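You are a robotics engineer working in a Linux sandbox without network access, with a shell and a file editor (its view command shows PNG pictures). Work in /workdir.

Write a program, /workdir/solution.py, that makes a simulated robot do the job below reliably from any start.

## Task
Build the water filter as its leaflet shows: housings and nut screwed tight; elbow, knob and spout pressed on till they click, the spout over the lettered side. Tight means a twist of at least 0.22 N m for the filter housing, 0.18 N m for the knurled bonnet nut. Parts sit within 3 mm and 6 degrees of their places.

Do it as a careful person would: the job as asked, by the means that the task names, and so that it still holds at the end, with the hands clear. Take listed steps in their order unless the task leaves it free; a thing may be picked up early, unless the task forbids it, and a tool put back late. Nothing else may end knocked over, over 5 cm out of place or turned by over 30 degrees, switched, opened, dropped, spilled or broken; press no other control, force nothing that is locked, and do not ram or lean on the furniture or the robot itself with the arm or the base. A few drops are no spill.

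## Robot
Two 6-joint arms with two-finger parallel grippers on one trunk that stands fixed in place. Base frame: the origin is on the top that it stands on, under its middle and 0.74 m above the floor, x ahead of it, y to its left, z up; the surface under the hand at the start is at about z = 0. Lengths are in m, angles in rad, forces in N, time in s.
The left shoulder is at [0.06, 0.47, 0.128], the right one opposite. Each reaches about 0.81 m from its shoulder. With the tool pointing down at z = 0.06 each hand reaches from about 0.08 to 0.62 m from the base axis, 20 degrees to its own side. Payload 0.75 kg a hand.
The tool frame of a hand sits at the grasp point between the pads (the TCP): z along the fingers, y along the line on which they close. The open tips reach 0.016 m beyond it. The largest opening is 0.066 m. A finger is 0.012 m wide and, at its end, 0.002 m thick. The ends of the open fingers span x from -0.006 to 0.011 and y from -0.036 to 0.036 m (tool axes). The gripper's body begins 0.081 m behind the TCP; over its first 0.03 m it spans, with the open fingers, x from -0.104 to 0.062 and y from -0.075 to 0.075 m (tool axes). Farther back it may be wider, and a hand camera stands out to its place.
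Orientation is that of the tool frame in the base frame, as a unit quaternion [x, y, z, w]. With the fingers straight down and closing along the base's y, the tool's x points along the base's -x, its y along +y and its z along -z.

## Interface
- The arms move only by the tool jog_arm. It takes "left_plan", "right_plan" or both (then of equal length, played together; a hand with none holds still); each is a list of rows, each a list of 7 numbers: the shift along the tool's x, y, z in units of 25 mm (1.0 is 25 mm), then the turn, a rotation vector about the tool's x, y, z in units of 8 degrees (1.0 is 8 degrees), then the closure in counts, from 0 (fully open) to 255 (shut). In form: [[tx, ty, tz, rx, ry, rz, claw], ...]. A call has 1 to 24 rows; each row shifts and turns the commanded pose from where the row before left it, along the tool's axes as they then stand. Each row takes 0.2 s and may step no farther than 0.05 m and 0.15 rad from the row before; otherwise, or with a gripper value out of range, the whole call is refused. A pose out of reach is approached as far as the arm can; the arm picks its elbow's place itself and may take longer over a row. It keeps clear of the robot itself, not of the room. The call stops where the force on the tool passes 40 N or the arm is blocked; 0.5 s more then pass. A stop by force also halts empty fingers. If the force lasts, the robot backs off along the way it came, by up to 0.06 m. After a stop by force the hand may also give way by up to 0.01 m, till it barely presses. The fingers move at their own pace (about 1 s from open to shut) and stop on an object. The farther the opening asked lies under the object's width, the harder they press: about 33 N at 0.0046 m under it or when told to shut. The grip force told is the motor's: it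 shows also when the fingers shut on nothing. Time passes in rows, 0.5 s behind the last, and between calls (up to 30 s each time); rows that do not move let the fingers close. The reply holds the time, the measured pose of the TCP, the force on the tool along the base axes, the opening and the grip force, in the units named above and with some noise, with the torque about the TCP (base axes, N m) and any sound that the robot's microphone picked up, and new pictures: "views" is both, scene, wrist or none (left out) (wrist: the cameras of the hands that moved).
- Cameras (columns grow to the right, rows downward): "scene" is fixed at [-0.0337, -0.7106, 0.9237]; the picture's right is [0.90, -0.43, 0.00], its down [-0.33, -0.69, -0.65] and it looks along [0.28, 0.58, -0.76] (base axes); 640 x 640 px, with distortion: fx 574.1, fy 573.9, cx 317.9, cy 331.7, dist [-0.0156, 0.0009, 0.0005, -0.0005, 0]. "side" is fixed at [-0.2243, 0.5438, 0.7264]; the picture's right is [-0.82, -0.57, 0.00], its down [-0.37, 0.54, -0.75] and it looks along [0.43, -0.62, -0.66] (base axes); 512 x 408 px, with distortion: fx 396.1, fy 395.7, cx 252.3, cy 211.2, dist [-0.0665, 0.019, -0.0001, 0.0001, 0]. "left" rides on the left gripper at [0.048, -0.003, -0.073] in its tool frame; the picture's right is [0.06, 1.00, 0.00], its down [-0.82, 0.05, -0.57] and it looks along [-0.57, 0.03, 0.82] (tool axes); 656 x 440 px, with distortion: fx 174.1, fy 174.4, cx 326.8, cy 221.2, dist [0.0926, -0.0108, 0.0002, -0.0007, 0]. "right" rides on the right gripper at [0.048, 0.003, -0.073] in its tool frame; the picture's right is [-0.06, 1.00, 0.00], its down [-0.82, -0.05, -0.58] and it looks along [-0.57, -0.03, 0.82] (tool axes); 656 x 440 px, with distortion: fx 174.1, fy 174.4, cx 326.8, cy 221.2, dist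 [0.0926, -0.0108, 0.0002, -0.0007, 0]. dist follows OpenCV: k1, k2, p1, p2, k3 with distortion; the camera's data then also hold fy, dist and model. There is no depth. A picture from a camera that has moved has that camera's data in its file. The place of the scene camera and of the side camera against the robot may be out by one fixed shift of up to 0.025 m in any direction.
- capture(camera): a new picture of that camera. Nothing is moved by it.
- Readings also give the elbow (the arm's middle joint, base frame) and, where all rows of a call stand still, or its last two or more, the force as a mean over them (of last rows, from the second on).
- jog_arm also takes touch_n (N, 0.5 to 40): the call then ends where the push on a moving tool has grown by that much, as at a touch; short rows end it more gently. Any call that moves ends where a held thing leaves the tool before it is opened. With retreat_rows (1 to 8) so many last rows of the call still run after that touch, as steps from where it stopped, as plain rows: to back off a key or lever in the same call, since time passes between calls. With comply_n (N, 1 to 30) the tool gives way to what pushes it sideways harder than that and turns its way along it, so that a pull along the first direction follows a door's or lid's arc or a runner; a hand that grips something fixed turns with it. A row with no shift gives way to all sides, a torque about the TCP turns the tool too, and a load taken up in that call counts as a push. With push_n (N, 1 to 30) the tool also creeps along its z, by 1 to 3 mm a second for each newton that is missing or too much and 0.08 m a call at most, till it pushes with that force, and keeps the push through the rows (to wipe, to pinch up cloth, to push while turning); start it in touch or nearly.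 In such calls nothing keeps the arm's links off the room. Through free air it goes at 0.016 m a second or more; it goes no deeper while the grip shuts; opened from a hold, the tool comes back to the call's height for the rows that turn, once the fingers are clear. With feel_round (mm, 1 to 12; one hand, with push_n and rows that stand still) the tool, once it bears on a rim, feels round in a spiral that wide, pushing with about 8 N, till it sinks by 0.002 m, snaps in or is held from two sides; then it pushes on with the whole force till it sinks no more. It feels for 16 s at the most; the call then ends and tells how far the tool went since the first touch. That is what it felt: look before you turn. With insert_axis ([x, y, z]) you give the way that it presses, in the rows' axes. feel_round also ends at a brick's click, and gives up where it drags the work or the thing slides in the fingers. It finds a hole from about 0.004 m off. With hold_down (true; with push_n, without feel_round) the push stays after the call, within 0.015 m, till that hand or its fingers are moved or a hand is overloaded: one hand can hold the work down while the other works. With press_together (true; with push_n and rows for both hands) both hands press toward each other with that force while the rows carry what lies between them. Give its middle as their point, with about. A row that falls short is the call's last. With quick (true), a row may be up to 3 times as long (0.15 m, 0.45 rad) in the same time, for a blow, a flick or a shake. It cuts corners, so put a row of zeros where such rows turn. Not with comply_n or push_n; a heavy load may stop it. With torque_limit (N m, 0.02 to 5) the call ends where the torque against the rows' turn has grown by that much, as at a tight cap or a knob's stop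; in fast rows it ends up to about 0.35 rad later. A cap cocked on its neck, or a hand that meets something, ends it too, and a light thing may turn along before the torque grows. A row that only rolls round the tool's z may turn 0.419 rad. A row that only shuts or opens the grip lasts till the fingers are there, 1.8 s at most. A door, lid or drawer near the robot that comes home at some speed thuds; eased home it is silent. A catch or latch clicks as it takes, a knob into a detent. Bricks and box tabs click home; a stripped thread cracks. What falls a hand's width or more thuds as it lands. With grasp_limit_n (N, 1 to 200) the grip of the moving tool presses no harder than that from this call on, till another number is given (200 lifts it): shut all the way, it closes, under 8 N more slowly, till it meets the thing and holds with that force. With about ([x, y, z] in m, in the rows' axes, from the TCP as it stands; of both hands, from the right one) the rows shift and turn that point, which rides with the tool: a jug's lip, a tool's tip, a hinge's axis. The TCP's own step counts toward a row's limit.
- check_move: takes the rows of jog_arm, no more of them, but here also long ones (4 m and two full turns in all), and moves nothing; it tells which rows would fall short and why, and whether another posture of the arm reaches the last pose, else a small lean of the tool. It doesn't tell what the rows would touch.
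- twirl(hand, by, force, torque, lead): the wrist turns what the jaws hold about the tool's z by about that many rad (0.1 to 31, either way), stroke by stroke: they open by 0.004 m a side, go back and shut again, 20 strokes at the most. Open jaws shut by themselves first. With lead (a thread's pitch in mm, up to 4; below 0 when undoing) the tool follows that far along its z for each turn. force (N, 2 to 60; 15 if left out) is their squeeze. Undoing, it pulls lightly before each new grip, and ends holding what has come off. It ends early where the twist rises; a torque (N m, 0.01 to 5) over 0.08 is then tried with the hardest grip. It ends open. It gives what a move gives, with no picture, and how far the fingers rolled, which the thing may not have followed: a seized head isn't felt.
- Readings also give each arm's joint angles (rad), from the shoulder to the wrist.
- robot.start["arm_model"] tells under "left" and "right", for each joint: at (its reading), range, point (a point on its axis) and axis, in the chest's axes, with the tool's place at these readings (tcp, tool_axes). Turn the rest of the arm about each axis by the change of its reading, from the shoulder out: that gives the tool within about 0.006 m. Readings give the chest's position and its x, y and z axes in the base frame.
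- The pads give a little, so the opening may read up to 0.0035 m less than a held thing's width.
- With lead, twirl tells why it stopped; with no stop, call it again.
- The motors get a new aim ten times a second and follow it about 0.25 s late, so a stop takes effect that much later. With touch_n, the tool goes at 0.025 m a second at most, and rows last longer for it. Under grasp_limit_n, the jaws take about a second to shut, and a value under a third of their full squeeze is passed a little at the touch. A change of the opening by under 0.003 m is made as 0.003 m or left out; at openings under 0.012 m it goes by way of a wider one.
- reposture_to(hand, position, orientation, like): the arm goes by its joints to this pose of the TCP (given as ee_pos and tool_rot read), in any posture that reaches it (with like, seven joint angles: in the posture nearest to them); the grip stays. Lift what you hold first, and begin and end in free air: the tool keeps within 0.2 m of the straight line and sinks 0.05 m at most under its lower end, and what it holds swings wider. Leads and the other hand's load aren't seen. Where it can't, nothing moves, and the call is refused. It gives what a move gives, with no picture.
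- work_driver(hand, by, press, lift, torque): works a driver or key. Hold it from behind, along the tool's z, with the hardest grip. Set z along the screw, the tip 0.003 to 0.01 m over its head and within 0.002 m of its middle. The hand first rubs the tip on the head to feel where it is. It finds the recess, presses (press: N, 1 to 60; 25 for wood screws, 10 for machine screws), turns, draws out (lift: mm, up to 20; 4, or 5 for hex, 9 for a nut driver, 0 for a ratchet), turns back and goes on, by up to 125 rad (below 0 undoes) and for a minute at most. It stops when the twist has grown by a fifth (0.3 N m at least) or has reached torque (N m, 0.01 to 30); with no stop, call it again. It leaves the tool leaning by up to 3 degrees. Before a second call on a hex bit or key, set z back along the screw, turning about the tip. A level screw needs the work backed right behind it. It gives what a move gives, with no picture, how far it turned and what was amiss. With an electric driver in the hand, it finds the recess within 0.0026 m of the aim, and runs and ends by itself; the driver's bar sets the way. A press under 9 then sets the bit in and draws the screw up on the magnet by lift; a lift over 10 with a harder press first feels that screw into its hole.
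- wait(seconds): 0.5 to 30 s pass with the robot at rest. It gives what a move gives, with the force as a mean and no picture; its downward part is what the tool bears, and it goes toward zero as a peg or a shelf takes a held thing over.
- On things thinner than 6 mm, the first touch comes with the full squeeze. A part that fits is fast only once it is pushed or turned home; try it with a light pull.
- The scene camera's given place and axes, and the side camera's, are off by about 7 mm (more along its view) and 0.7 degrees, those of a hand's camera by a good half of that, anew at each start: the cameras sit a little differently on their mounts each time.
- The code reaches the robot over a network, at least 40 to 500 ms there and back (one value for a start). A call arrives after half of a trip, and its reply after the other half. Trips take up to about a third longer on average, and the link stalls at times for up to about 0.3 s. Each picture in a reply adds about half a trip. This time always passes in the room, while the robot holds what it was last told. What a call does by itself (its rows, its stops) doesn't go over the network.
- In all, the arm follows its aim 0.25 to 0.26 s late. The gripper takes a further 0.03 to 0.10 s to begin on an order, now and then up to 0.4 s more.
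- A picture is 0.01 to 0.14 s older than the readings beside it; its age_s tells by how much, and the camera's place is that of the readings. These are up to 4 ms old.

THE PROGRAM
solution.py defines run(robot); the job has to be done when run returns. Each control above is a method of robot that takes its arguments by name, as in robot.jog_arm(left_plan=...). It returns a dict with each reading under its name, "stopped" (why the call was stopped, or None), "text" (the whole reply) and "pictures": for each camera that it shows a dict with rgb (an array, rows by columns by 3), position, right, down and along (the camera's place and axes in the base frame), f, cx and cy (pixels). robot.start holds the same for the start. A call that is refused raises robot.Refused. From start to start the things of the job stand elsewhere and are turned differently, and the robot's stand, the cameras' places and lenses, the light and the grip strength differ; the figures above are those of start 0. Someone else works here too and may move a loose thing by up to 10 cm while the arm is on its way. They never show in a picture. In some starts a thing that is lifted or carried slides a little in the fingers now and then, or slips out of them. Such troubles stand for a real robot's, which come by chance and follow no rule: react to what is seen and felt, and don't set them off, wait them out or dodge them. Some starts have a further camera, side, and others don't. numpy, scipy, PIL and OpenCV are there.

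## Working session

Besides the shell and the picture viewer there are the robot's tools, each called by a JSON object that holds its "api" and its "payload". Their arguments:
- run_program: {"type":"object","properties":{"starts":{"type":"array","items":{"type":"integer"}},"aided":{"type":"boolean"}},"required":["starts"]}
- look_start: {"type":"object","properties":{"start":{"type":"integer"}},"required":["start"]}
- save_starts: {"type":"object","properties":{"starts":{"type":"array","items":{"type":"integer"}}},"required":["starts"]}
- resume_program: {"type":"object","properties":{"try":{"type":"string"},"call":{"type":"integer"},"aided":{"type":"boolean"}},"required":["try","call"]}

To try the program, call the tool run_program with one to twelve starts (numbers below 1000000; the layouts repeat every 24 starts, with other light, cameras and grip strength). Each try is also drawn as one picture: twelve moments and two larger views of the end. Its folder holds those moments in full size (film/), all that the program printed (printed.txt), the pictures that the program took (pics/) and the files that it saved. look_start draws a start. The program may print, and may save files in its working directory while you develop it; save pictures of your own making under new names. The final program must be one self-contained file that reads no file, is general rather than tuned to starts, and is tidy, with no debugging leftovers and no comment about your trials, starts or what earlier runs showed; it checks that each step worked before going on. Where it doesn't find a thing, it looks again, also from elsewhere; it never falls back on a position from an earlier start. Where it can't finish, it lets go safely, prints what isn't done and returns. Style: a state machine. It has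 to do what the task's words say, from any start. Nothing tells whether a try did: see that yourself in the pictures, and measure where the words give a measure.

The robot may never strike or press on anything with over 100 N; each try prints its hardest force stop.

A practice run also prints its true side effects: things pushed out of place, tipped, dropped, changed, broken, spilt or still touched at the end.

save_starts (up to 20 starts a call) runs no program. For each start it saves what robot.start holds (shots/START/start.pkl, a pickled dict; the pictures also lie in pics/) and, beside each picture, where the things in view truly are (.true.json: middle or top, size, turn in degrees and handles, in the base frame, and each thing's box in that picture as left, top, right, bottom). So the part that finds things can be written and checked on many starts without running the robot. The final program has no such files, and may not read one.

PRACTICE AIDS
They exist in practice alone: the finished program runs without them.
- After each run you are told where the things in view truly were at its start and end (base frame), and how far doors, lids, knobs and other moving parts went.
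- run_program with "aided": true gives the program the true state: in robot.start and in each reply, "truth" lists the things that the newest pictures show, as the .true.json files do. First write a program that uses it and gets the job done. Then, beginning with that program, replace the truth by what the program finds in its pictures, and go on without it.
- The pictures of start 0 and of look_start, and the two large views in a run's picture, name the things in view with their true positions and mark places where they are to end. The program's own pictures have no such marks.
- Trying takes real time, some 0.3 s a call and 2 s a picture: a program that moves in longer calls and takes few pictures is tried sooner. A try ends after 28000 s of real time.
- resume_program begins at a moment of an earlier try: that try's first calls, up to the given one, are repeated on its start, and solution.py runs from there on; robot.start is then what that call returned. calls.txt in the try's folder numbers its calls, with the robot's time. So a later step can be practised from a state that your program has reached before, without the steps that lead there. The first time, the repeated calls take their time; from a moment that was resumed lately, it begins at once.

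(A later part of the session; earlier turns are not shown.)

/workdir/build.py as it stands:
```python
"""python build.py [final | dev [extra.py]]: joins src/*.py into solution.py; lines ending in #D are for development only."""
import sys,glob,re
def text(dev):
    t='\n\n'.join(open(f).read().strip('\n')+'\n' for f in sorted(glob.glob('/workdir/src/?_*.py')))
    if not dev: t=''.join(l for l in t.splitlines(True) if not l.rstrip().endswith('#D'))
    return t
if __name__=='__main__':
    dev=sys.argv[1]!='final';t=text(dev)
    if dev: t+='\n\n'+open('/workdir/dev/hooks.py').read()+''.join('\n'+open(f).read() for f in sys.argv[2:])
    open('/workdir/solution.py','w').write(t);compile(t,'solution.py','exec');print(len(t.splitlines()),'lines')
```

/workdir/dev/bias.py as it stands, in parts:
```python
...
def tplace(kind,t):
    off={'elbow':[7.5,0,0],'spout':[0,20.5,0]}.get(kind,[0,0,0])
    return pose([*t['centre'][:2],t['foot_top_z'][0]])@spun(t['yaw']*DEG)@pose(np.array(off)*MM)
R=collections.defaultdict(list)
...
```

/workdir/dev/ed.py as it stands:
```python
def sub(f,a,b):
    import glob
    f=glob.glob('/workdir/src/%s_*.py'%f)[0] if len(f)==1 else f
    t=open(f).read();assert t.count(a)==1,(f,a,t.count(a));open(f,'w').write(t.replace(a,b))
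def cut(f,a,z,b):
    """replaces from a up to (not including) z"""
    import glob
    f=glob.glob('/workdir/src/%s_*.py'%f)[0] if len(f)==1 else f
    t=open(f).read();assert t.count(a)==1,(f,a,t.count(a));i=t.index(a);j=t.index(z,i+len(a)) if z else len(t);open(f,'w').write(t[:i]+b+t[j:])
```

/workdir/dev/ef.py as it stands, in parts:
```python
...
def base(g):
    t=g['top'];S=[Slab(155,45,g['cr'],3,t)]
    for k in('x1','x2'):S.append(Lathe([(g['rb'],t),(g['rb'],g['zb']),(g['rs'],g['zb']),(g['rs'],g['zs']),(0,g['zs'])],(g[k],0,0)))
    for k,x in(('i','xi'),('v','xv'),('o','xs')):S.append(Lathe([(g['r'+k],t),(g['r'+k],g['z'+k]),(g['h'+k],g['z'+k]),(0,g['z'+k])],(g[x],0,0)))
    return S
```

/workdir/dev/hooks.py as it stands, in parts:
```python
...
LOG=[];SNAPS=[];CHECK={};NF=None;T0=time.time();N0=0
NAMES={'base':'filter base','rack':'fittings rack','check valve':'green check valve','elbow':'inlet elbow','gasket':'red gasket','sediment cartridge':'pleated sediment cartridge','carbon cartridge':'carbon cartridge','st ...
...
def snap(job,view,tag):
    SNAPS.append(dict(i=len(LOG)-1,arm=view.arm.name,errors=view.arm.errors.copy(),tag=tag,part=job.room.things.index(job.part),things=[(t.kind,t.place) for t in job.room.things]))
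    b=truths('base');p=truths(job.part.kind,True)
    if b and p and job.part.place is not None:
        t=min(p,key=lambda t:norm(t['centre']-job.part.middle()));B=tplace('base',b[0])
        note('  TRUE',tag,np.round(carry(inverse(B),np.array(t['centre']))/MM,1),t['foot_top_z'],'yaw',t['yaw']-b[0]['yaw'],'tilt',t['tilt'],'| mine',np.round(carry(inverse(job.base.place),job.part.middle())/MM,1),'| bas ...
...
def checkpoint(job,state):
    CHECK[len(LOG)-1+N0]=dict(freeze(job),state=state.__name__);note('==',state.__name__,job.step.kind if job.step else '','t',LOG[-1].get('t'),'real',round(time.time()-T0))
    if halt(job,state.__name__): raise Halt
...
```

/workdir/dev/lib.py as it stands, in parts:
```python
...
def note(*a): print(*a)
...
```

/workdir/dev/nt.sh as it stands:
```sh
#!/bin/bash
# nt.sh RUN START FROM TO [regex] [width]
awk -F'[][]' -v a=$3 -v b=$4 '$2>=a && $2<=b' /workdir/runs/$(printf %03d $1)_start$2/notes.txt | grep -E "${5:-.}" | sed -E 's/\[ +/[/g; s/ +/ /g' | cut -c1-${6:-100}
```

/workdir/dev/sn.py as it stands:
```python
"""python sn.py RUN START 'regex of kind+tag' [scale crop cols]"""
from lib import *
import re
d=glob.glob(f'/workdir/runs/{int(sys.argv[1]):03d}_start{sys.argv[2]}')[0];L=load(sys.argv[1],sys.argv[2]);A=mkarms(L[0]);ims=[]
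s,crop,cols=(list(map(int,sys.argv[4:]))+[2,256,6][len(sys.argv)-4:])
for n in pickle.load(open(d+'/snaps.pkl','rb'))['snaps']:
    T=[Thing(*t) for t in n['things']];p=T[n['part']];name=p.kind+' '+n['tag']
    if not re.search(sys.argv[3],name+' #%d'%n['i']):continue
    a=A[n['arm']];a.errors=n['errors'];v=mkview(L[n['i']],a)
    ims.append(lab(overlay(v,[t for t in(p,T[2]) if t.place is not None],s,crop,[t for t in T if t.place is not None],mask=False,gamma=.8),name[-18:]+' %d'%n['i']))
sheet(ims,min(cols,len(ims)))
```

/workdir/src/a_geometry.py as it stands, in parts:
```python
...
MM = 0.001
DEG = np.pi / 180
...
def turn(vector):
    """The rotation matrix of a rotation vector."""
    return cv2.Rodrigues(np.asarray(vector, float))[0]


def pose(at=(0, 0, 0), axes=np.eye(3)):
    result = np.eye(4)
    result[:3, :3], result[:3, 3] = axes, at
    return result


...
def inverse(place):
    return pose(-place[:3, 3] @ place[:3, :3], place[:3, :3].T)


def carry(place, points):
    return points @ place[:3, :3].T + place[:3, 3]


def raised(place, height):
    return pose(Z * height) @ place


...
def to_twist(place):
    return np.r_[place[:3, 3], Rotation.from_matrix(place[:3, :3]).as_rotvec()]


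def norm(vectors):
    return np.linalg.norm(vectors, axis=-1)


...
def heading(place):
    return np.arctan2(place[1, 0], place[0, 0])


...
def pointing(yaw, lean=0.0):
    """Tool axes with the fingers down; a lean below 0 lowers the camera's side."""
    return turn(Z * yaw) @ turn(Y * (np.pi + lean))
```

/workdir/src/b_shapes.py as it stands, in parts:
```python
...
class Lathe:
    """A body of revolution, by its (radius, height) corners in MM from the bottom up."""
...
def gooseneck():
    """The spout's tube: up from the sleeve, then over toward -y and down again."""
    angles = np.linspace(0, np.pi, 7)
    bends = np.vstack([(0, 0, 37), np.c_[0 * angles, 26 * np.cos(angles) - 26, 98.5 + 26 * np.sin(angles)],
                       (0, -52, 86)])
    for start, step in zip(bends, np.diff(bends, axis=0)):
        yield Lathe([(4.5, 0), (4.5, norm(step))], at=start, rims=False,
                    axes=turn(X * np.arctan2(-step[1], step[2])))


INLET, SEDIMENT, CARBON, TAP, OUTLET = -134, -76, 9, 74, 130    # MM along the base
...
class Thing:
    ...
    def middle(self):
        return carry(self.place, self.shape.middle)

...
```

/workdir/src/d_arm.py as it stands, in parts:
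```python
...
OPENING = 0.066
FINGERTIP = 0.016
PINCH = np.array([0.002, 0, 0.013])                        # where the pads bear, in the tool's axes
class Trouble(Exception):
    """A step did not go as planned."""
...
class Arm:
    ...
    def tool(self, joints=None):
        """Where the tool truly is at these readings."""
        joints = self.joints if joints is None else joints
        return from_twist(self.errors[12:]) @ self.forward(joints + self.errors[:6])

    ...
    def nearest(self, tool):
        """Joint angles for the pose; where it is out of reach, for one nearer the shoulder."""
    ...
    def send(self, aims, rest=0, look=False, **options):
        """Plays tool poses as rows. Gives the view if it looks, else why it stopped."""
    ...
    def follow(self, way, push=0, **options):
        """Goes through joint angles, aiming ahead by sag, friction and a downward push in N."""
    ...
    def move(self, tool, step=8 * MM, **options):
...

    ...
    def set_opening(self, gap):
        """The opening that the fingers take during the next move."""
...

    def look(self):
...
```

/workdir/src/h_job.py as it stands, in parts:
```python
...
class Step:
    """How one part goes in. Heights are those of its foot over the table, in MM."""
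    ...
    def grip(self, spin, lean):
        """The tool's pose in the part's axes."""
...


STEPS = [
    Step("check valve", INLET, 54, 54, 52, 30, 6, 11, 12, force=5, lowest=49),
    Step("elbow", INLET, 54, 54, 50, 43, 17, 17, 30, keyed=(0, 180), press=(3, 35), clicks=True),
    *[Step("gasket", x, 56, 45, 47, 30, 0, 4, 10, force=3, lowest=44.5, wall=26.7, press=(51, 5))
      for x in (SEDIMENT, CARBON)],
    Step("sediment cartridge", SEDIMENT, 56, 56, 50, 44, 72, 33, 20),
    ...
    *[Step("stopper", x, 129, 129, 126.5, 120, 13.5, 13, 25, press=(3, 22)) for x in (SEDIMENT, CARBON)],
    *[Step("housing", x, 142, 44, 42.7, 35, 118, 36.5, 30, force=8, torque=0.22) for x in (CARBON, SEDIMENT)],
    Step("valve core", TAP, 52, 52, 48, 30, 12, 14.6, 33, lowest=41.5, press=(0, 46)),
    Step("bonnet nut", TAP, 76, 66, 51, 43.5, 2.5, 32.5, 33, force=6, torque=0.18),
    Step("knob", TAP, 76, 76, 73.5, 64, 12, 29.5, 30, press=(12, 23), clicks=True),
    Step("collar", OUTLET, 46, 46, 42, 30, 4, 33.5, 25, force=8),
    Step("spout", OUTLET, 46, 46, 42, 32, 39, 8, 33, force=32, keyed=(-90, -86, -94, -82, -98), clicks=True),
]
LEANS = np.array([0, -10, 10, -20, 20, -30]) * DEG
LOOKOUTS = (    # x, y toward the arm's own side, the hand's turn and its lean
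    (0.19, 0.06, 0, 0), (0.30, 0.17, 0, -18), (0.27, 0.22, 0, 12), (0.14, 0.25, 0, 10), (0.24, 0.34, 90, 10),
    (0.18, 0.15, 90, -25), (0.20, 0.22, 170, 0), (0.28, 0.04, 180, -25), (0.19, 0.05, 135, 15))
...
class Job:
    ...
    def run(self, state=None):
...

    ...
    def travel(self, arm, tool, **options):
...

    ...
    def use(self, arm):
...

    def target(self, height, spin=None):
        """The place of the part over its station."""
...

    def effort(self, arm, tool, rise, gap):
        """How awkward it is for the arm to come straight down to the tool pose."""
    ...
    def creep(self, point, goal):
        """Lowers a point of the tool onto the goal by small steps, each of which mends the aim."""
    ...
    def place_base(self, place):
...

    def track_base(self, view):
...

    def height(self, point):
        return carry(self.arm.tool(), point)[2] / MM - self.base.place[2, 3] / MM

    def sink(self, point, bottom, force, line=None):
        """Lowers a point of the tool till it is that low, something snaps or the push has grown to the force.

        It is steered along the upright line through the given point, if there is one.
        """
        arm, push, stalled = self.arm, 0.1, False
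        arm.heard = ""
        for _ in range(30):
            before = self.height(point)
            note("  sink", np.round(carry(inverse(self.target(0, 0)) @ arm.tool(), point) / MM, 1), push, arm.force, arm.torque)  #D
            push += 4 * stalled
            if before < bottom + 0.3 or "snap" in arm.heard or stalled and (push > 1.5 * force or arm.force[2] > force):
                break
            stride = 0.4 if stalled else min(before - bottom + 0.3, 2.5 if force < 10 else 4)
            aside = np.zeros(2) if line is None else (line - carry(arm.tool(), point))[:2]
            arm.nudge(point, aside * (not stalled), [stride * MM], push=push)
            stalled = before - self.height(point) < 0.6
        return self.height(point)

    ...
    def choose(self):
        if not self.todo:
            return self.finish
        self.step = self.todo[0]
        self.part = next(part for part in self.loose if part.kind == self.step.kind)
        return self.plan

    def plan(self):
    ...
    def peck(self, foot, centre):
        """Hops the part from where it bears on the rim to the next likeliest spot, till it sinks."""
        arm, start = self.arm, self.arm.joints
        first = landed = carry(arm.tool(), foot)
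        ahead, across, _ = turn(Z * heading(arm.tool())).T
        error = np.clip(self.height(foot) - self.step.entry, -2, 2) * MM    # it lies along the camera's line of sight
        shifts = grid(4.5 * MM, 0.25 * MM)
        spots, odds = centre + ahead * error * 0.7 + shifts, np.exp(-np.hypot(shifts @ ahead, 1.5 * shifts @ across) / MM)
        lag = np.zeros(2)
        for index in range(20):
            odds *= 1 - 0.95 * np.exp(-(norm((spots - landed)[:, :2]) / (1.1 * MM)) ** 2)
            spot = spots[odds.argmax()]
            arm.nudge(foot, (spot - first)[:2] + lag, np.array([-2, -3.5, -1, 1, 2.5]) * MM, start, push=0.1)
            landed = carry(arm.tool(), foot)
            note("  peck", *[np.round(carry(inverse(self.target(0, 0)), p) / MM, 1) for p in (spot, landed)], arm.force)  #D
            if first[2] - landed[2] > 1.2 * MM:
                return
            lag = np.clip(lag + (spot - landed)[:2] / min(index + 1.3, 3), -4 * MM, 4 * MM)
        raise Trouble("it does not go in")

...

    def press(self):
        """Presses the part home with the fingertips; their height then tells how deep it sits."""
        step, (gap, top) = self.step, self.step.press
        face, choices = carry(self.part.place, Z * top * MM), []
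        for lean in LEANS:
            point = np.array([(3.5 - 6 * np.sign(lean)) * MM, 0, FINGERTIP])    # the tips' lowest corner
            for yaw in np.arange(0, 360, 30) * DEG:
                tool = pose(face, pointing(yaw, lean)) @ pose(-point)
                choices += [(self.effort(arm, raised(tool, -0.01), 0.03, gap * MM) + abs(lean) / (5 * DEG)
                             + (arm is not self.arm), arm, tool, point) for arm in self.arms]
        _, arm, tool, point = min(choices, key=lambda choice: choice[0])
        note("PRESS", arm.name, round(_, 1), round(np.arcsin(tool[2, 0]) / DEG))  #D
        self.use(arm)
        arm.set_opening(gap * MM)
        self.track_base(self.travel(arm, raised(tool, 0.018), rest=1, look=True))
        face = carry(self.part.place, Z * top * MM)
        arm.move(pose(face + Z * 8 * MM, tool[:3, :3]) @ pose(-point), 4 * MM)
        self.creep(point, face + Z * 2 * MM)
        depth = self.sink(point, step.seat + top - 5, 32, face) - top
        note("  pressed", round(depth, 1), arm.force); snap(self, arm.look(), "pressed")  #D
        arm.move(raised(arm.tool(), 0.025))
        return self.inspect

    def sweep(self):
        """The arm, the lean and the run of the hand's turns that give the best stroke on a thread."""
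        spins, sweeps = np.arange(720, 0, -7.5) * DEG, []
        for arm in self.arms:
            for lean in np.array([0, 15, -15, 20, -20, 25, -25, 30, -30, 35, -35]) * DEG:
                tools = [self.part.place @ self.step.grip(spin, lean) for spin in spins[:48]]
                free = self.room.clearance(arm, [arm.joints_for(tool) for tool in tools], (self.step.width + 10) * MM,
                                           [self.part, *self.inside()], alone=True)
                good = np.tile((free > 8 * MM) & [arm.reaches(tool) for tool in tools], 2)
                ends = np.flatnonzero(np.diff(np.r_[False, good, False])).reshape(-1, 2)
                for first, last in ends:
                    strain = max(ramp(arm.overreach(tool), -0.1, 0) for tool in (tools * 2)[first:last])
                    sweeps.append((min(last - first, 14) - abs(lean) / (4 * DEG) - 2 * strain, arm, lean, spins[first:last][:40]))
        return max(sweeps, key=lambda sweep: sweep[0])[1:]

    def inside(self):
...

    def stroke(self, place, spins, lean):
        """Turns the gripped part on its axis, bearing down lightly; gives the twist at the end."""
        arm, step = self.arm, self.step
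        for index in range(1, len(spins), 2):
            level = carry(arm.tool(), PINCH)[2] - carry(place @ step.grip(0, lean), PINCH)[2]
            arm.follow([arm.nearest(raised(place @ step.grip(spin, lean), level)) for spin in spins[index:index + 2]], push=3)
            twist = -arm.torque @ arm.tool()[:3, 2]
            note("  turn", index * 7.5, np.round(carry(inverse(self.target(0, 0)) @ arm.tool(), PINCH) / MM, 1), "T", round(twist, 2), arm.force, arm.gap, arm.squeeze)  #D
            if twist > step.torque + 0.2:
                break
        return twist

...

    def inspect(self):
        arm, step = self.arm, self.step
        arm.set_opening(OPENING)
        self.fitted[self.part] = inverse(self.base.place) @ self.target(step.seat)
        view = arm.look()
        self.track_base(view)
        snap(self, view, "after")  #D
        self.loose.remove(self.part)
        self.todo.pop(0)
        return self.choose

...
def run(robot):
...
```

```bash
cd /workdir; dev/nt.sh 19 5 658 1900 'TRY|DONE|peck|felt|rest|aim|TRUE in|SAID|Error|Trouble|SLID' 330 | head -90
```

```text
[662] TRY peck (0, 0) [-1.27 0.29 53.54]
[663] peck [1.1 -0.3 54. ] [-0.5 -0.5 53.6] [-0.5 1.2 11.2]
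[664] peck [1.1 -0.3 54. ] [1.4 -0.3 49.8] [0.6 1.3 5.4]
[666] TRUE in [73.8 0.7 69. ] [0.046, 0.092] yaw -45.0 tilt 1 | mine [75.4 -0.1 70.5] | base [0.167, -0.036] -78.0
[666] DONE [1.59 -0.27 47.52] [0.3 1.4 5.3]
[672] TRY peck (2, 0) [1.74 0.36 47.41]
[673] TRUE in [74. 1.7 69. ] [0.046, 0.092] yaw -45.0 tilt 0 | mine [75.6 0.3 70.4] | base [0.167, -0.036] -78.0
[673] DONE [1.74 0.36 47.41] [1.4 1.5 5.4]
[677] TRY peck (2, -2) [0.86 -2.06 53.4 ]
[678] peck [3. -2.3 54. ] [1.7 -2.1 53.6] [-0.7 -1. 9.7]
[679] peck [3. -2.3 54. ] [3.3 -1.9 53.6] [-0.4 -0.4 9.8]
[680] peck [3.6 -2.9 54. ] [3.7 -2.8 53.5] [0.5 -0.3 7.1]
[681] peck [2.6 -2.9 54. ] [3. -2.3 53.4] [1.2 1.2 9.9]
[682] peck [5. -2.4 54. ] [4.3 -2.2 53.4] [0.4 0.2 10.5]
[683] peck [2.3 -0.8 54. ] [2.4 -0.9 52.2] [0.3 2.4 6.8]
[684] peck [2.2 -3.4 54. ] [2.1 -2.8 53.4] [1.4 3.4 12.8]
[685] peck [5.1 -3.2 54. ] [5. -2.9 53.4] [0.4 2.3 10.8]
[686] peck [3.4 -3.9 54. ] [3.5 -3.5 53.4] [0.1 2.5 11.9]
[687] peck [4.1 -0.7 54. ] [3.4 -0.9 53.2] [0.4 1. 10.7]
[688] peck [0.7 -0.7 54. ] [1.9 -0.6 50.8] [-0.1 2.2 4.3]
[691] TRUE in [73.8 0.7 68. ] [0.045, 0.092] yaw -45.0 tilt 1 | mine [75.8 -0.1 69.5] | base [0.167, -0.036] -78.0
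[691] DONE [2.06 -0.15 46.53] [0.3 1.3 4.6]
[696] TRY peck (3.5, 1) [2.98 1.86 53.38]
[697] peck [4.5 0.8 54. ] [3.5 1.5 53.3] [0.4 3.4 11.6]
[698] peck [4.5 0.8 54. ] [4.4 0.9 53.1] [-1. 0.6 9.5]
[699] peck [5.4 0.3 54. ] [5.8 -0.4 53.2] [-1.2 -3.6 11.2]
[700] peck [5.5 0.8 54. ] [4.1 0.7 53.2] [-1.2 0. 10.2]
[701] peck [5.8 1. 54. ] [5.2 1.3 53.4] [0.5 0.7 10.3]
[702] peck [4.2 -0.5 54. ] [4.4 0.6 53.3] [0.5 1.5 11.7]
[703] peck [6.5 0.8 54. ] [6.7 0.4 53.2] [-0.6 1.4 11.5]
[704] peck [2.8 0.1 54. ] [3.6 0.6 53.3] [0.6 -0.1 8.6]
[705] peck [2.1 0.5 54. ] [2. -0.2 50.8] [1.8 1.2 5. ]
[708] TRUE in [73.8 0.7 68. ] [0.045, 0.091] yaw -46.0 tilt 1 | mine [75.8 -0.5 69.5] | base [0.167, -0.036] -78.0
[708] DONE [1.69 -0.44 46.47] [-0.3 1.7 4.6]
[713] TRY feel (0, 0) [-1.14 0.82 53.14]
[714] SAID the right tool went since the first touch: [-0.0004, -0.0036, -0.0108] | stopped in row 2 (right hand): it sank and bears again, or is held from two sides; the commanded pose is now the measured one
[714] felt [2.16 -0.3 42.54] [0.4 1.4 3.3] 967.4 stopped in row 2 (right hand): it sank and bears again, or is held from two sides; the commanded pose is now the measured one
[715] rest [2.16 -0.3 42.54] [0.6 1.7 4.6]
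[716] rest [2.16 -0.3 42.54] [0.9 1.8 3.5]
[717] TRUE in [74.7 0.5 64. ] [0.041, 0.087] yaw -47.0 tilt 1 | mine [76.5 -0.5 65.5] | base [0.167, -0.036] -78.0
[717] DONE [2.16 -0.3 42.54] [0.4 1.4 3.2]
[718] aim-joints [2. -3. -32. 1. 53. 1.] [2.58 -0.33 51.54]
[722] TRY feel (2, 2) [2.41 1.64 52.99]
[723] SAID the right tool went since the first touch: [-0.0013, 0.0005, -0.0107] | stopped in row 2 (right hand): it sank and bears again, or is held from two sides; the commanded pose is now the measured one
[723] felt [1.8 0.29 42.24] [1.4 0.7 1.4] 981.2 stopped in row 2 (right hand): it sank and bears again, or is held from two sides; the commanded pose is now the measured one
[724] rest [1.8 0.29 42.24] [-0.2 0.5 1.1]
[725] rest [1.8 0.29 42.24] [-0.3 -0.6 0.4]
[726] TRUE in [74. 1.7 64. ] [0.041, 0.087] yaw -47.0 tilt 1 | mine [75.5 0.2 65.2] | base [0.167, -0.036] -78.0
[726] DONE [1.8 0.29 42.24] [-0.8 -1.3 2. ]
[727] aim-joints [-4. -25. -4. -0. 18. -3.] [2.39 -0.33 50.57]
[732] TRY feel (4, -1) [3.08 -0.6 52.79]
[733] SAID the right tool went since the first touch: [0.0002, 0.0029, -0.0094] | stopped in row 2 (right hand): it sank and bears again, or is held from two sides; the commanded pose is now the measured one
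[733] felt [0.43 0.18 43.52] [-0.3 2.8 2.1] 996.5 stopped in row 2 (right hand): it sank and bears again, or is held from two sides; the commanded pose is now the measured one
[734] rest [0.43 0.18 43.52] [0.4 2.1 1.7]
[735] rest [0.43 0.18 43.52] [0.2 2.2 1.7]
[736] TRUE in [71.8 1.1 66. ] [0.042, 0.09] yaw -47.0 tilt 7 | mine [74.3 0.1 66.5] | base [0.167, -0.036] -78.0
[736] DONE [0.43 0.18 43.52] [0.1 2.8 1.4]
[737] aim-joints [-0. -17. -9. -6. 36. 3.] [2.52 -1.02 52.43]
```

```bash
cd /workdir && dev/nt.sh 19 5 646 1900 '==' 80 | head -3; cd dev; python - <<'E'
from ed import *
sub('h',"first[2] - landed[2] > 1.2 * MM","first[2] - landed[2] > MM")
E
cd ..; cat > dev/_x.py <<'E'
def main(job,state):
    job.run(state)
    job.step=STEPS[9];job.part=[p for p in job.inside() if p.kind=='housing'][0];step,part=job.step,job.part
    arm,lean,spins=job.sweep();job.use(arm);arm.set_opening(.048);g=step.grip(spins[0],lean)
    job.track_base(job.travel(arm,raised(part.place@g,.03),rest=1,look=True));arm.move(raised(part.place@g,.006));job.creep(PINCH,carry(part.place@g,PINCH))
    arm.set_opening(0);arm.send([],rest=1,grasp_limit_n=200);P=part.place
    for k in range(1,17):
        v=arm.follow([arm.nearest(P@step.grip(spins[0]-k*1.5*DEG,lean))],look=k%4==0);note('OVER',k*1.5,round(-arm.torque@arm.tool()[:3,2],2),arm.force,arm.squeeze)
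        if v: snap(job,v,'over-turn')
    arm.set_opening(.05);arm.send([],rest=1)
E
python build.py dev dev/_resume.py dev/_x.py
```

```text
[646] == plan valve core t 869.9 real 1
[647] == approach valve core t 877.4 real 9
[653] == grasp valve core t 886.3 real 17
1425 lines
```

{"api": "resume_program", "payload": {"try": "014_start5", "call": 646, "aided": true}}

```text
start 5: the program ran to its end; ended at 1326 s after 322 calls; force stops 0; side effects: filter housing1 is still touched; picture: runs/020_start5/film.png
truly, at the start (base frame, m): filter base middle [0.168, -0.033, 0.028], turned -78.0 degrees; green check valve middle [0.169, 0.171, 0.006], turned -89.0 degrees; red gasket middle [0.077, 0.332, 0.014], turned -75.0 degrees; pleated sediment cartridge middle [0.241, 0.218, 0.043], turned -81.0 degrees; cartridge stopper middle [0.262, -0.351, 0.024], turned -87.0 degrees; red gasket middle [0.101, 0.243, 0.014], turned -75.0 degrees; carbon cartridge middle [0.25, 0.3, 0.043], turned -71.0 degrees; cartridge stopper middle [0.265, -0.401, 0.024], turned -87.0 degrees; brass valve core middle [0.056, -0.209, 0.023], turned -118.0 degrees; spout collar middle [0.116, -0.257, 0.008], turned -88.0 degrees; inlet elbow middle [0.258, -0.283, 0.029], turned -87.0 degrees; filter housing middle [0.334, 0.068, 0.065], turned -94.0 degrees; filter housing middle [0.354, 0.154, 0.065], turned -121.0 degrees; knurled bonnet nut middle [0.37, -0.275, 0.007], turned -93.0 degrees; blue tap knob middle [0.346, -0.402, 0.012], turned -105.0 degrees; gooseneck spout middle [0.246, -0.457, 0.072], turned -87.0 degrees
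truly, at the end (base frame, m): filter base middle [0.167, -0.036, 0.028], turned -78.0 degrees; red gasket middle [0.15, 0.039, 0.032], turned -127.0 degrees; pleated sediment cartridge middle [0.151, 0.038, 0.087], turned -17.0 degrees; cartridge stopper middle [0.151, 0.038, 0.132], turned -76.0 degrees; red gasket middle [0.17, -0.044, 0.032], turned 6.0 degrees; carbon cartridge middle [0.169, -0.045, 0.087], turned -153.0 degrees; cartridge stopper middle [0.169, -0.045, 0.131], turned 13.0 degrees; spout collar middle [0.195, -0.162, 0.038], turned 147.0 degrees; inlet elbow middle [0.137, 0.102, 0.061], turned -79.0 degrees; filter housing middle [0.169, -0.045, 0.1], turned -83.0 degrees; filter housing middle [0.151, 0.038, 0.1], turned -70.0 degrees; knurled bonnet nut middle [0.183, -0.108, 0.05], turned -71.0 degrees; blue tap knob middle [0.183, -0.108, 0.078], turned -17.0 degrees; gooseneck spout middle [0.175, -0.168, 0.096], turned -76.0 degrees; fittings rack middle [0.26, -0.366, 0.011], turned -87.0 degrees; water filter leaflet middle [0.503, -0.434, 0.133], turned -90.0 degrees
```

```bash
cd /workdir; dev/nt.sh 20 5 646 1900 '== plan|PLAN|PRESS|SWEEP|peck|end |pressed|TRUE (near|in|after|over-)|SAID|Error|Trouble|SLID|OVER' 170 | head -90
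```

```text
[646] == plan valve core t 869.9 real 1
[646] PLAN valve core right 2.0 lean -10 yaws 92 87
[658] TRUE near [72. 2.1 85. ] [0.062, 0.109] yaw -45.0 tilt 1 | mine [73.7 0.3 86.9] | base [0.167, -0.036] -78.0
[663] peck [1. -0.3 54. ] [1.4 -0.3 51.9] [0.6 -0.8 9. ]
[667] end 41.8 [0.4 2.1 5. ] [-0.31 -0.02 0.09]
[668] TRUE in [73.8 0.7 63. ] [0.04, 0.086] yaw -44.0 tilt 0 | mine [75.7 -0.4 64.8] | base [0.167, -0.036] -78.0
[671] PRESS right 3.3 -10
[685] pressed 30.0 [1.8 5.2 35. ]
[686] TRUE pressed [73.8 0.7 53. ] [0.03, 0.076] yaw -49.0 tilt 1 | mine [74. 0. 64.4] | base [0.167, -0.036] -78.0
[688] TRUE after [73.8 0.7 53. ] [0.03, 0.076] yaw -49.0 tilt 0 | mine [74. 0. 53.] | base [0.167, -0.036] -78.0
[688] == plan bonnet nut t 927.0 real 92
[688] PLAN bonnet nut right 2.7 lean -20 yaws 27 72
[700] TRUE near [73.8 0.7 82. ] [0.076, 0.089] yaw 30.0 tilt 0 | mine [74.4 -0.8 83.3] | base [0.167, -0.036] -78.0
[711] end 49.3 [0. -0.7 13.8] [-0.34 0.21 -0.09]
[712] TRUE in [73.8 0.7 55. ] [0.048, 0.061] yaw 28.0 tilt 0 | mine [74.2 -0.1 55.7] | base [0.167, -0.036] -78.0
[715] SWEEP right -20.0 13
[845] TRUE after [73.8 0.7 50. ] [0.044, 0.057] yaw 7.0 tilt 0 | mine [74. 0. 50.] | base [0.167, -0.036] -78.0
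[845] == plan knob t 1149.6 real 669
[845] PLAN knob right 0.8 lean -10 yaws 0 87
[856] TRUE near [74.5 -0.5 101. ] [0.089, 0.113] yaw 61.0 tilt 1 | mine [75.8 -1. 102.5] | base [0.167, -0.036] -78.0
[865] end 68.6 [1.7 2.6 13.5] [-0.4 0.25 -0.07]
[866] TRUE in [73.8 0.7 78. ] [0.066, 0.091] yaw 61.0 tilt 2 | mine [74.8 -0.2 80. ] | base [0.167, -0.036] -78.0
[869] PRESS right 3.3 -10
[877] SAID heard: snap
[877] pressed 65.8 [-0.6 -1.9 21.1]
[878] TRUE pressed [72.8 0.9 78. ] [0.065, 0.09] yaw 61.0 tilt 2 | mine [74. 0. 78.3] | base [0.167, -0.036] -78.0
[880] TRUE after [73.8 0.7 78. ] [0.066, 0.089] yaw 61.0 tilt 0 | mine [74. -0. 75.5] | base [0.167, -0.036] -78.0
[880] == plan collar t 1198.0 real 751
[880] PLAN collar right 1.2 lean 0 yaws 77 -48
[891] TRUE near [128.1 1.4 65. ] [0.057, 0.072] yaw 225.0 tilt 0 | mine [127.3 -0.6 65.4] | base [0.167, -0.036] -78.0
[903] end 30.7 [0.8 1.9 11.5] [-0.15 0.15 -0.04]
[904] TRUE in [129.1 1.2 38. ] [0.03, 0.046] yaw 225.0 tilt 0 | mine [129.3 -0.6 38.7] | base [0.167, -0.036] -78.0
[908] TRUE after [130. 1. 38.] [0.03, 0.046] yaw 225.0 tilt 0 | mine [130. 0. 38.] | base [0.167, -0.036] -78.0
[908] == plan spout t 1235.2 real 803
[908] PLAN spout right -0.4 lean 0 yaws -169 -160
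[921] TRUE near [131. -18.6 127. ] [0.061, 0.193] yaw 2.0 tilt 2 | mine [131.8 -23.2 125.1] | base [0.167, -0.036] -78.0
[931] peck [0.4 -1.9 48. ] [0.7 -1.2 42.4] [-0.5 -0.1 6.3]
[932] peck [0.3 -2.4 48. ] [0.9 -1.4 42.1] [1.6 0. 8.3]
[933] peck [-0. -2.6 48. ] [1.3 -2. 41.7] [2.1 1.7 4.3]
[940] SAID heard: snap
[940] end 31.1 [3. 5.4 17.9] [-0.45 0.12 -0.08]
[941] TRUE in [131.8 -19.8 96. ] [0.032, 0.161] yaw 2.0 tilt 1 | mine [131.8 -24.6 94.7] | base [0.167, -0.036] -78.0
[945] TRUE after [130.8 -19.6 96. ] [0.032, 0.161] yaw 2.0 tilt 0 | mine [130. -20.8 96.4] | base [0.167, -0.036] -78.0
[952] OVER 1.5 0.33 [-4.5 13.1 -3.8] 30.4
[953] OVER 3.0 0.54 [1.9 -17.3 3.2] 29.6
[954] OVER 4.5 0.79 [1.2 -16.1 2.8] 29.7
[955] OVER 6.0 0.77 [-5.3 10.4 -3. ] 30.6
[955] TRUE over-turn [-75.7 -0.3 100. ] [0.035, 0.165] yaw 9.0 tilt 0 | mine [-76. -0. 100.] | base [0.167, -0.036] -78.0
[956] OVER 7.5 0.73 [-2.9 1.1 5.6] 29.8
[957] OVER 9.0 0.71 [1.6 -18.1 2. ] 30.0
[958] OVER 10.5 0.67 [0.5 -16.9 0.3] 29.7
[959] OVER 12.0 0.63 [-2.8 -6.7 5.9] 30.0
[959] TRUE over-turn [-75.7 -0.3 100. ] [0.035, 0.165] yaw 8.0 tilt 0 | mine [-76. -0. 100.] | base [0.167, -0.036] -78.0
[960] OVER 13.5 0.63 [-1.7 -0.4 2.9] 30.1
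[961] OVER 15.0 0.46 [-5.5 10.9 -0.9] 29.8
[962] OVER 16.5 0.52 [-5.2 6.4 -0.9] 30.3
[963] OVER 18.0 0.65 [-5.3 9.5 -4.1] 29.7
[963] TRUE over-turn [-75.7 -0.3 100. ] [0.035, 0.165] yaw 8.0 tilt 0 | mine [-76. -0. 100.] | base [0.167, -0.036] -78.0
[964] OVER 19.5 0.6 [-2. -11.9 7.8] 30.2
[965] OVER 21.0 0.73 [-6.8 11.1 -3.2] 30.4
[966] OVER 22.5 0.81 [-8.3 11.5 -2.1] 30.9
[967] OVER 24.0 0.88 [-0.7 -17.6 3.9] 30.1
[967] TRUE over-turn [-75.7 -0.3 100. ] [0.035, 0.165] yaw 8.0 tilt 0 | mine [-76. -0. 100.] | base [0.167, -0.036] -78.0
```

```bash
cd /workdir/dev && export OMP_NUM_THREADS=1 OPENBLAS_NUM_THREADS=1; ./nt.sh 20 5 826 845 'turn|creep|moved' 150;  ./nt.sh 20 5 908 940 'moved|TRUE|sink|hold|pinch' 150; python sn.py 20 5 'spout (hover|at|shut|near|in|after)|knob (at|near|after)|nut (at|near|after)' 2 330 6
```

```text
[826] turn 82.5 [-0.2 0.7 51.2] T -0.1 [-1.5 -7.7 4.5] 0.0325 30.2
[828] base moved [-0.2 0.1 0.1 -0.2 -0.1 -0.7] [0.61]
[828] TRUE turned [73.8 0.7 51. ] [0.044, 0.057] yaw 119.0 tilt 0 | mine [74. 0. 52.] | base [0.167, -0.036] -78.0
[828] creep [-0. 0.1 -3.3]
[829] creep [-0.5 -1.2 -0.8]
[831] turn 7.5 [-0.3 0.2 52.3] T 0.04 [6.9 13.5 -0.3] 0.0325 29.1
[832] turn 22.5 [-0.4 0.3 52.1] T -0.03 [5.8 11.9 -0.1] 0.0325 29.9
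[833] turn 37.5 [-0.5 0.4 52.1] T -0.06 [5.9 12.4 -0.3] 0.0325 30.1
[834] turn 52.5 [-0.6 0.6 51.9] T -0.03 [5.5 11.9 -0.5] 0.0325 29.7
[835] turn 67.5 [-0.3 0.9 51.8] T -0.11 [4.4 10.6 0.7] 0.0325 30.2
[836] turn 82.5 [-0.4 0.9 51.8] T -0.1 [-0.5 -6.5 5.4] 0.0325 29.9
[838] base moved [0.3 -0.1 0. 0.2 0.1 0.5] [0.616]
[838] TRUE turned [73.8 0.7 50. ] [0.044, 0.057] yaw 28.0 tilt 0 | mine [74. 0. 52.] | base [0.167, -0.036] -78.0
[838] creep [0. 0.2 -3. ]
[839] creep [-0.3 0. -0. ]
[841] turn 7.5 [-0.1 0.3 52.1] T 0.32 [7.1 11.1 -0.7] 0.0325 30.2
[842] turn 22.5 [-1.1 0.1 51.9] T 0.5 [6.9 11.8 -1.9] 0.0325 30.5
[845] base moved [-0.4 0.5 0.1 -1.6 -0.8 -1.2] [0.628]
[908] base moved [-0. -0. 0.1 -0.6 0.8 -0. ] [0.667]
[908] TRUE after [130. 1. 38.] [0.03, 0.046] yaw 225.0 tilt 0 | mine [130. 0. 38.] | base [0.167, -0.036] -78.0
[909] part moved [-0.4 -0.5 0.2 35.4 7.7 -5.6] [0.608]
[909] TRUE hover [428. -11.2 72. ] [0.008, 0.137] yaw -9.0 tilt 0 | mine [427.6 -16. 73. ] | base [0.167, -0.036] -78.0
[914] part moved [0.3 0.6 0.9 13.8 -4.3 -8.8] [0.625]
[914] TRUE at [428. -11.2 72. ] [0.008, 0.137] yaw -9.0 tilt 0 | mine [427.4 -16.3 73.6] | base [0.167, -0.036] -78.0
[915] pinch [-0.6 0. 12.7] gap 0.0099
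[915] TRUE shut [428. -11.2 72. ] [0.008, 0.137] yaw -9.0 tilt 0 | mine [427.4 -16.3 73.6] | base [0.167, -0.036] -78.0
[919] hold [0.3 -0.1 -0.3 0.2 -0.1 -0.1] [0.65 0.65] gap 0.0099
[919] base moved [-0.7 0.9 1.4 -1.4 -0.2 -0.6] [0.62]
[919] TRUE over [135.5 -21.6 135. ] [0.069, 0.201] yaw 2.0 tilt 2 | mine [135.1 -26.2 134.3] | base [0.167, -0.036] -78.0
[921] hold [0.3 0. 0.1 0.2 -0.1 -0.1] [0.65 0.66] gap 0.0099
[921] base moved [-0.2 0.6 1.1 -0. -0.8 0.3] [0.572]
[921] TRUE near [131. -18.6 127. ] [0.061, 0.193] yaw 2.0 tilt 2 | mine [131.8 -23.2 125.1] | base [0.167, -0.036] -78.0
[926] sink [0.9 -0.5 46.4] 0.1 [1.3 3.3 3.3] [-0.23 0.2 -0.02]
[927] sink [-0.1 -0.8 45.2] 0.1 [0.8 1.4 4.5] [-0.18 0.14 -0.01]
[928] sink [-0.2 -0.4 44. ] 0.1 [1.4 0.6 5.1] [-0.24 0.19 -0.06]
[929] sink [0.3 -0.7 43.1] 0.1 [-0.2 1.3 6.1] [-0.25 0.14 -0.06]
[930] sink [0.3 -0.7 43.1] 0.1 [0. 1.2 6.4] [-0.31 0.19 -0.03]
[933] sink [1.3 -2. 41.7] 0.1 [2.1 1.7 4.3] [-0.25 0.05 0.04]
[933] sink [1.3 -2. 41.7] 0.1 [2.1 1.7 4.3] [-0.25 0.05 0.04]
[934] sink [1. -1.8 38.4] 0.1 [0.3 1.2 5.3] [-0.19 0.17 -0.05]
[935] sink [1. -1.9 35.1] 0.1 [0.5 0. 4.4] [-0.21 0.17 -0.06]
[936] sink [0.9 -1.7 32.7] 0.1 [0.6 1.5 7.8] [-0.31 0.19 -0.01]
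[937] sink [0.6 -1.1 32.4] 0.1 [0.5 0.7 12.9] [-0.49 0.25 -0.06]
[938] sink [0.5 -1.1 32.3] 4.1 [2.3 4.2 12.7] [-0.36 0.13 -0.06]
[939] sink [0.5 -1.1 32.2] 8.1 [1.4 0.6 12.6] [0.13 0.02 0.01]
[940] sink [0.3 -1.2 31.2] 12.1 [3. 5.4 17.9] [-0.45 0.12 -0.08]
```

View /workdir/view/a.png

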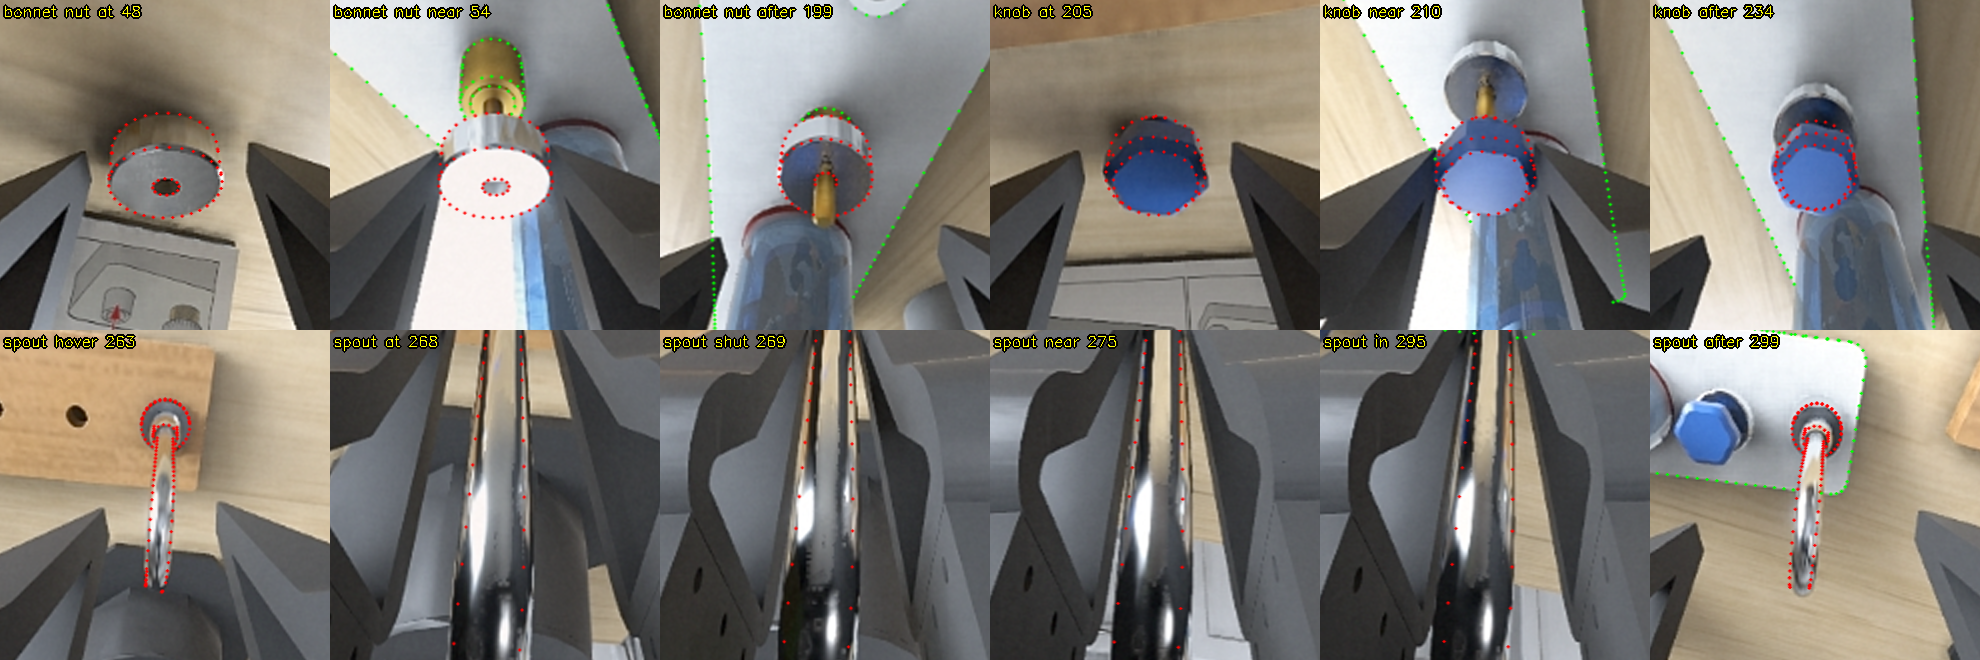

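```bash
cd /workdir/dev && python - <<'E'
from ed import *
sub('h','Step("knob", TAP, 76, 76, 73.5, 64, 12, 29.5, 30,','Step("knob", TAP, 76, 76, 73.5, 66, 12, 29, 30,')
sub('h','Step("spout", OUTLET, 46, 46, 42, 32, 39, 8, 33,','Step("spout", OUTLET, 46, 46, 43.3, 32, 39, 10, 33,')
sub('h','Step("valve core", TAP, 52, 52, 48,','Step("valve core", TAP, 52, 52, 49,')
sub('h','35, 118, 36.5, 30, force=8','35, 119, 36.5, 33, force=8')
sub('b','Lathe([(4.5, 0), (4.5, norm(step))]','Lathe([(5, 0), (5, norm(step))]')
sub('h','''        arm, push, stalled = self.arm, 0.1, False
        arm.heard = ""
''','''        arm, push, stalled = self.arm, 0.1, False
''')
sub('h','''or "snap" in arm.heard or stalled''','''or self.clicked() or stalled''')
sub('h','''    def height(self, point):''','''    def clicked(self):
        return any("snap" in arm.heard for arm in self.arms)

    def height(self, point):''')
sub('h','''        self.step = self.todo[0]
''','''        self.step = self.todo[0]
        for arm in self.arms:
            arm.heard = ""
''')
cut('h','    def press(','    def sweep','''    def press_once(self, avoid):
        """Presses on the part with the fingertips; gives the height at which it sits and the hand's turn."""
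        step, (gap, top) = self.step, self.step.press
        face, choices = carry(self.part.place, Z * top * MM), []
        for lean in LEANS:
            point = np.array([(3.5 - 6 * np.sign(lean) * (gap > 0)) * MM, 0, FINGERTIP])    # where the tips touch
            for yaw in np.arange(0, 360, 30) * DEG:
                tool = pose(face, pointing(yaw, lean)) @ pose(-point)
                cost = abs(lean) / (5 * DEG) + sum(4 * np.cos(yaw - other) ** 2 for other in avoid)
                choices += [(cost + self.effort(arm, raised(tool, -0.01), 0.03, gap * MM) + (arm is not self.arm),
                             arm, tool, point) for arm in self.arms]
        _, arm, tool, point = min(choices, key=lambda choice: choice[0])
        note("PRESS", arm.name, round(_, 1), round(np.arcsin(tool[2, 0]) / DEG))  #D
        self.use(arm)
        arm.set_opening(gap * MM)
        self.track_base(self.travel(arm, raised(tool, 0.018), rest=1, look=True))
        face = carry(self.part.place, Z * top * MM)
        arm.move(pose(face + Z * 8 * MM, tool[:3, :3]) @ pose(-point), 4 * MM)
        self.creep(point, face + Z * 2 * MM)
        height = self.sink(point, step.seat + top - 5, 30, face) - top
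        note("  pressed", round(height, 1), arm.force); snap(self, arm.look(), "pressed")  #D
        arm.move(raised(arm.tool(), 0.025))
        return height, heading(tool)

    def press(self):
        step, turns = self.step, []
        while len(turns) < 2:
            height, yaw = self.press_once(turns)
            turns.append(yaw)
            if self.clicked() or height < step.seat + 1.2 and not step.clicks:
                break
        if abs(height - step.seat) > 2.5 and not self.clicked():
            raise Trouble("it does not go home")
        return self.inspect

''')
cut('h','    def stroke(','    def inspect','''    def twist(self, spins, lean):
        """Turns the gripped part on its axis, bearing down lightly; gives the twist at the end."""
        arm, tools = self.arm, [self.part.place @ self.step.grip(spin, lean) for spin in spins]
        level = carry(arm.tool() - tools[0], PINCH)[2]
        arm.follow([arm.nearest(raised(tool, level)) for tool in tools], push=3)
        note("  turn", round(spins[-1] / DEG), np.round(carry(inverse(self.target(0, 0)) @ arm.tool(), PINCH) / MM, 1), "T", round(-arm.torque @ arm.tool()[:3, 2], 2), arm.force, arm.gap, arm.squeeze)  #D
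        return -arm.torque @ arm.tool()[:3, 2]

    def stroke(self, stages, lean, squeeze, limit):
        """Grips, turns by stages till the twist reaches the limit and lets go; gives the greatest twist."""
        arm, most = self.arm, 0
        self.creep(PINCH, carry(self.part.place @ self.step.grip(0, lean), PINCH))
        arm.set_opening(0)
        arm.send([], rest=1, grasp_limit_n=squeeze)
        for spins in stages:
            most = max(most, self.twist(spins, lean))
            if most > limit:
                break
        arm.set_opening((self.step.width + 10) * MM)
        arm.follow([arm.joints], push=0.1, rest=1)
        return most

    def screw(self):
        """Runs the part down its thread with a light grip, then tightens it degree by degree."""
        step, part = self.step, self.part
        self.fitted[part][2, 3] = (self.fitted[part][2, 3] + step.seat * MM) / 2    # half way down its thread
        self.place_base(self.base.place)
        arm, lean, spins = self.sweep()
        note("SWEEP", arm.name, lean / DEG, len(spins))  #D
        self.use(arm)
        grips = [step.grip(spin, lean) for spin in spins]
        arm.set_opening((step.width + 12) * MM)
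        self.track_base(self.travel(arm, raised(part.place @ grips[0], 0.03), rest=1, look=True))
        arm.move(raised(part.place @ grips[0], 6 * MM))
        twist = 0
        for _ in range(int(5 * 2 * np.pi / np.ptp(spins)) + 2):
            if twist < SNUG:
                twist = self.stroke(np.array_split(spins[1:], len(spins) // 7 + 1), lean, 20, SNUG)
            else:
                twist = self.stroke(spins[0] - np.arange(1, 11)[:, None] * DEG, lean, 200, step.torque + 0.2)
                if twist > step.torque + 0.08:
                    arm.move(raised(arm.tool(), 0.04))
                    return self.inspect
            reached = np.argmin([norm(to_twist(inverse(part.place @ grip) @ arm.tool())) for grip in grips])
            back = [arm.nearest(raised(part.place @ grip, 4 * MM)) for grip in grips[reached::-1]]
            self.track_base(arm.follow(back, rest=1, look=True))
        raise Trouble("it does not get tight")

''')
sub('h','LEANS = ','SNUG = 0.16    # N m: a twist that shows a thread to be run down\nLEANS = ')
E
cd ..; cat > dev/_x.py <<'E'
def relocate(job,p):
    others=[o.middle() for o in job.room.things if o.kind==p.kind and o is not p and o.place is not None]
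    seen=[t for e in LOG[::-1] for t in e.get('truth') or [] if t['name']==NAMES[p.kind] and all(norm((t['centre']-o)[:2])>.012 for o in others)]
    return seen[0]
def main(job,state):
    state=job.calibrate;tries={}
    while state:
        checkpoint(job,state)
        try:
            if state.__name__ in('plan','approach','grasp'):
                moved=False
                for p in job.loose+[job.base]:
                    t=relocate(job,p);q=tplace(p.kind,t)
                    if norm((q-p.place)[:2,3])>.012 and t['tilt']<10:
                        note('MOVED',p.kind,np.round((q-p.place)[:3,3]/MM));moved|=p is job.part
                        if p is job.base: job.place_base(q)
                        else: p.place=q
                if moved and state.__name__!='plan': job.arm.move(raised(job.arm.tool(),.05));state=job.plan
            state=state()
        except Trouble as e:
            if not job.step: raise
            note('TROUBLE',job.step.kind,state.__name__,e);arm=job.arm
            if job.part.place is not None: snap(job,arm.look(),'trouble')
            arm.set_opening(arm.gap+.012);arm.send([],rest=1);job.held=None;job.fitted.pop(job.part,None)
            try:
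                arm.move(raised(arm.tool(),.05));arm.set_opening(OPENING);arm.look();job.arms[0].robot.capture(camera='scene')
                for a in job.arms:
                    job.use(a);a.set_opening(OPENING)
                    for x,y,yaw,lean in LOOKOUTS[:6]: job.travel(a,pose([x,y*a.side-.02,.2],pointing(-yaw*DEG*a.side,lean*DEG)),rest=1,look=True)
            except Trouble as e: note('TROUBLE2',e)
            t=relocate(job,job.part);note('LIES',t);k=STEPS.index(job.step);tries[k]=tries.get(k,0)+1
            job.part.place=tplace(job.part.kind,t)
            if t['tilt']<10 and tries[k]<3 and t['foot_top_z'][0]>-.01: state=job.plan
            else:
                note('SKIP',job.step.kind);job.part.place=pose(t['centre']-job.part.shape.middle);job.loose.remove(job.part);st=job.todo.pop(0)
                if st.kind not in('check valve','gasket','stopper','collar'):
                    for s in [s for s in job.todo if s.station==st.station]: job.todo.remove(s)
                state=job.choose
E
python build.py dev dev/_x.py; df -h /workdir /tmp | tail -2; du -sh runs
```

```text
1478 lines
/dev/vda        252G  2.8G   79G   4% /
/dev/vda        252G  2.8G   79G   4% /
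1.2G	runs
```

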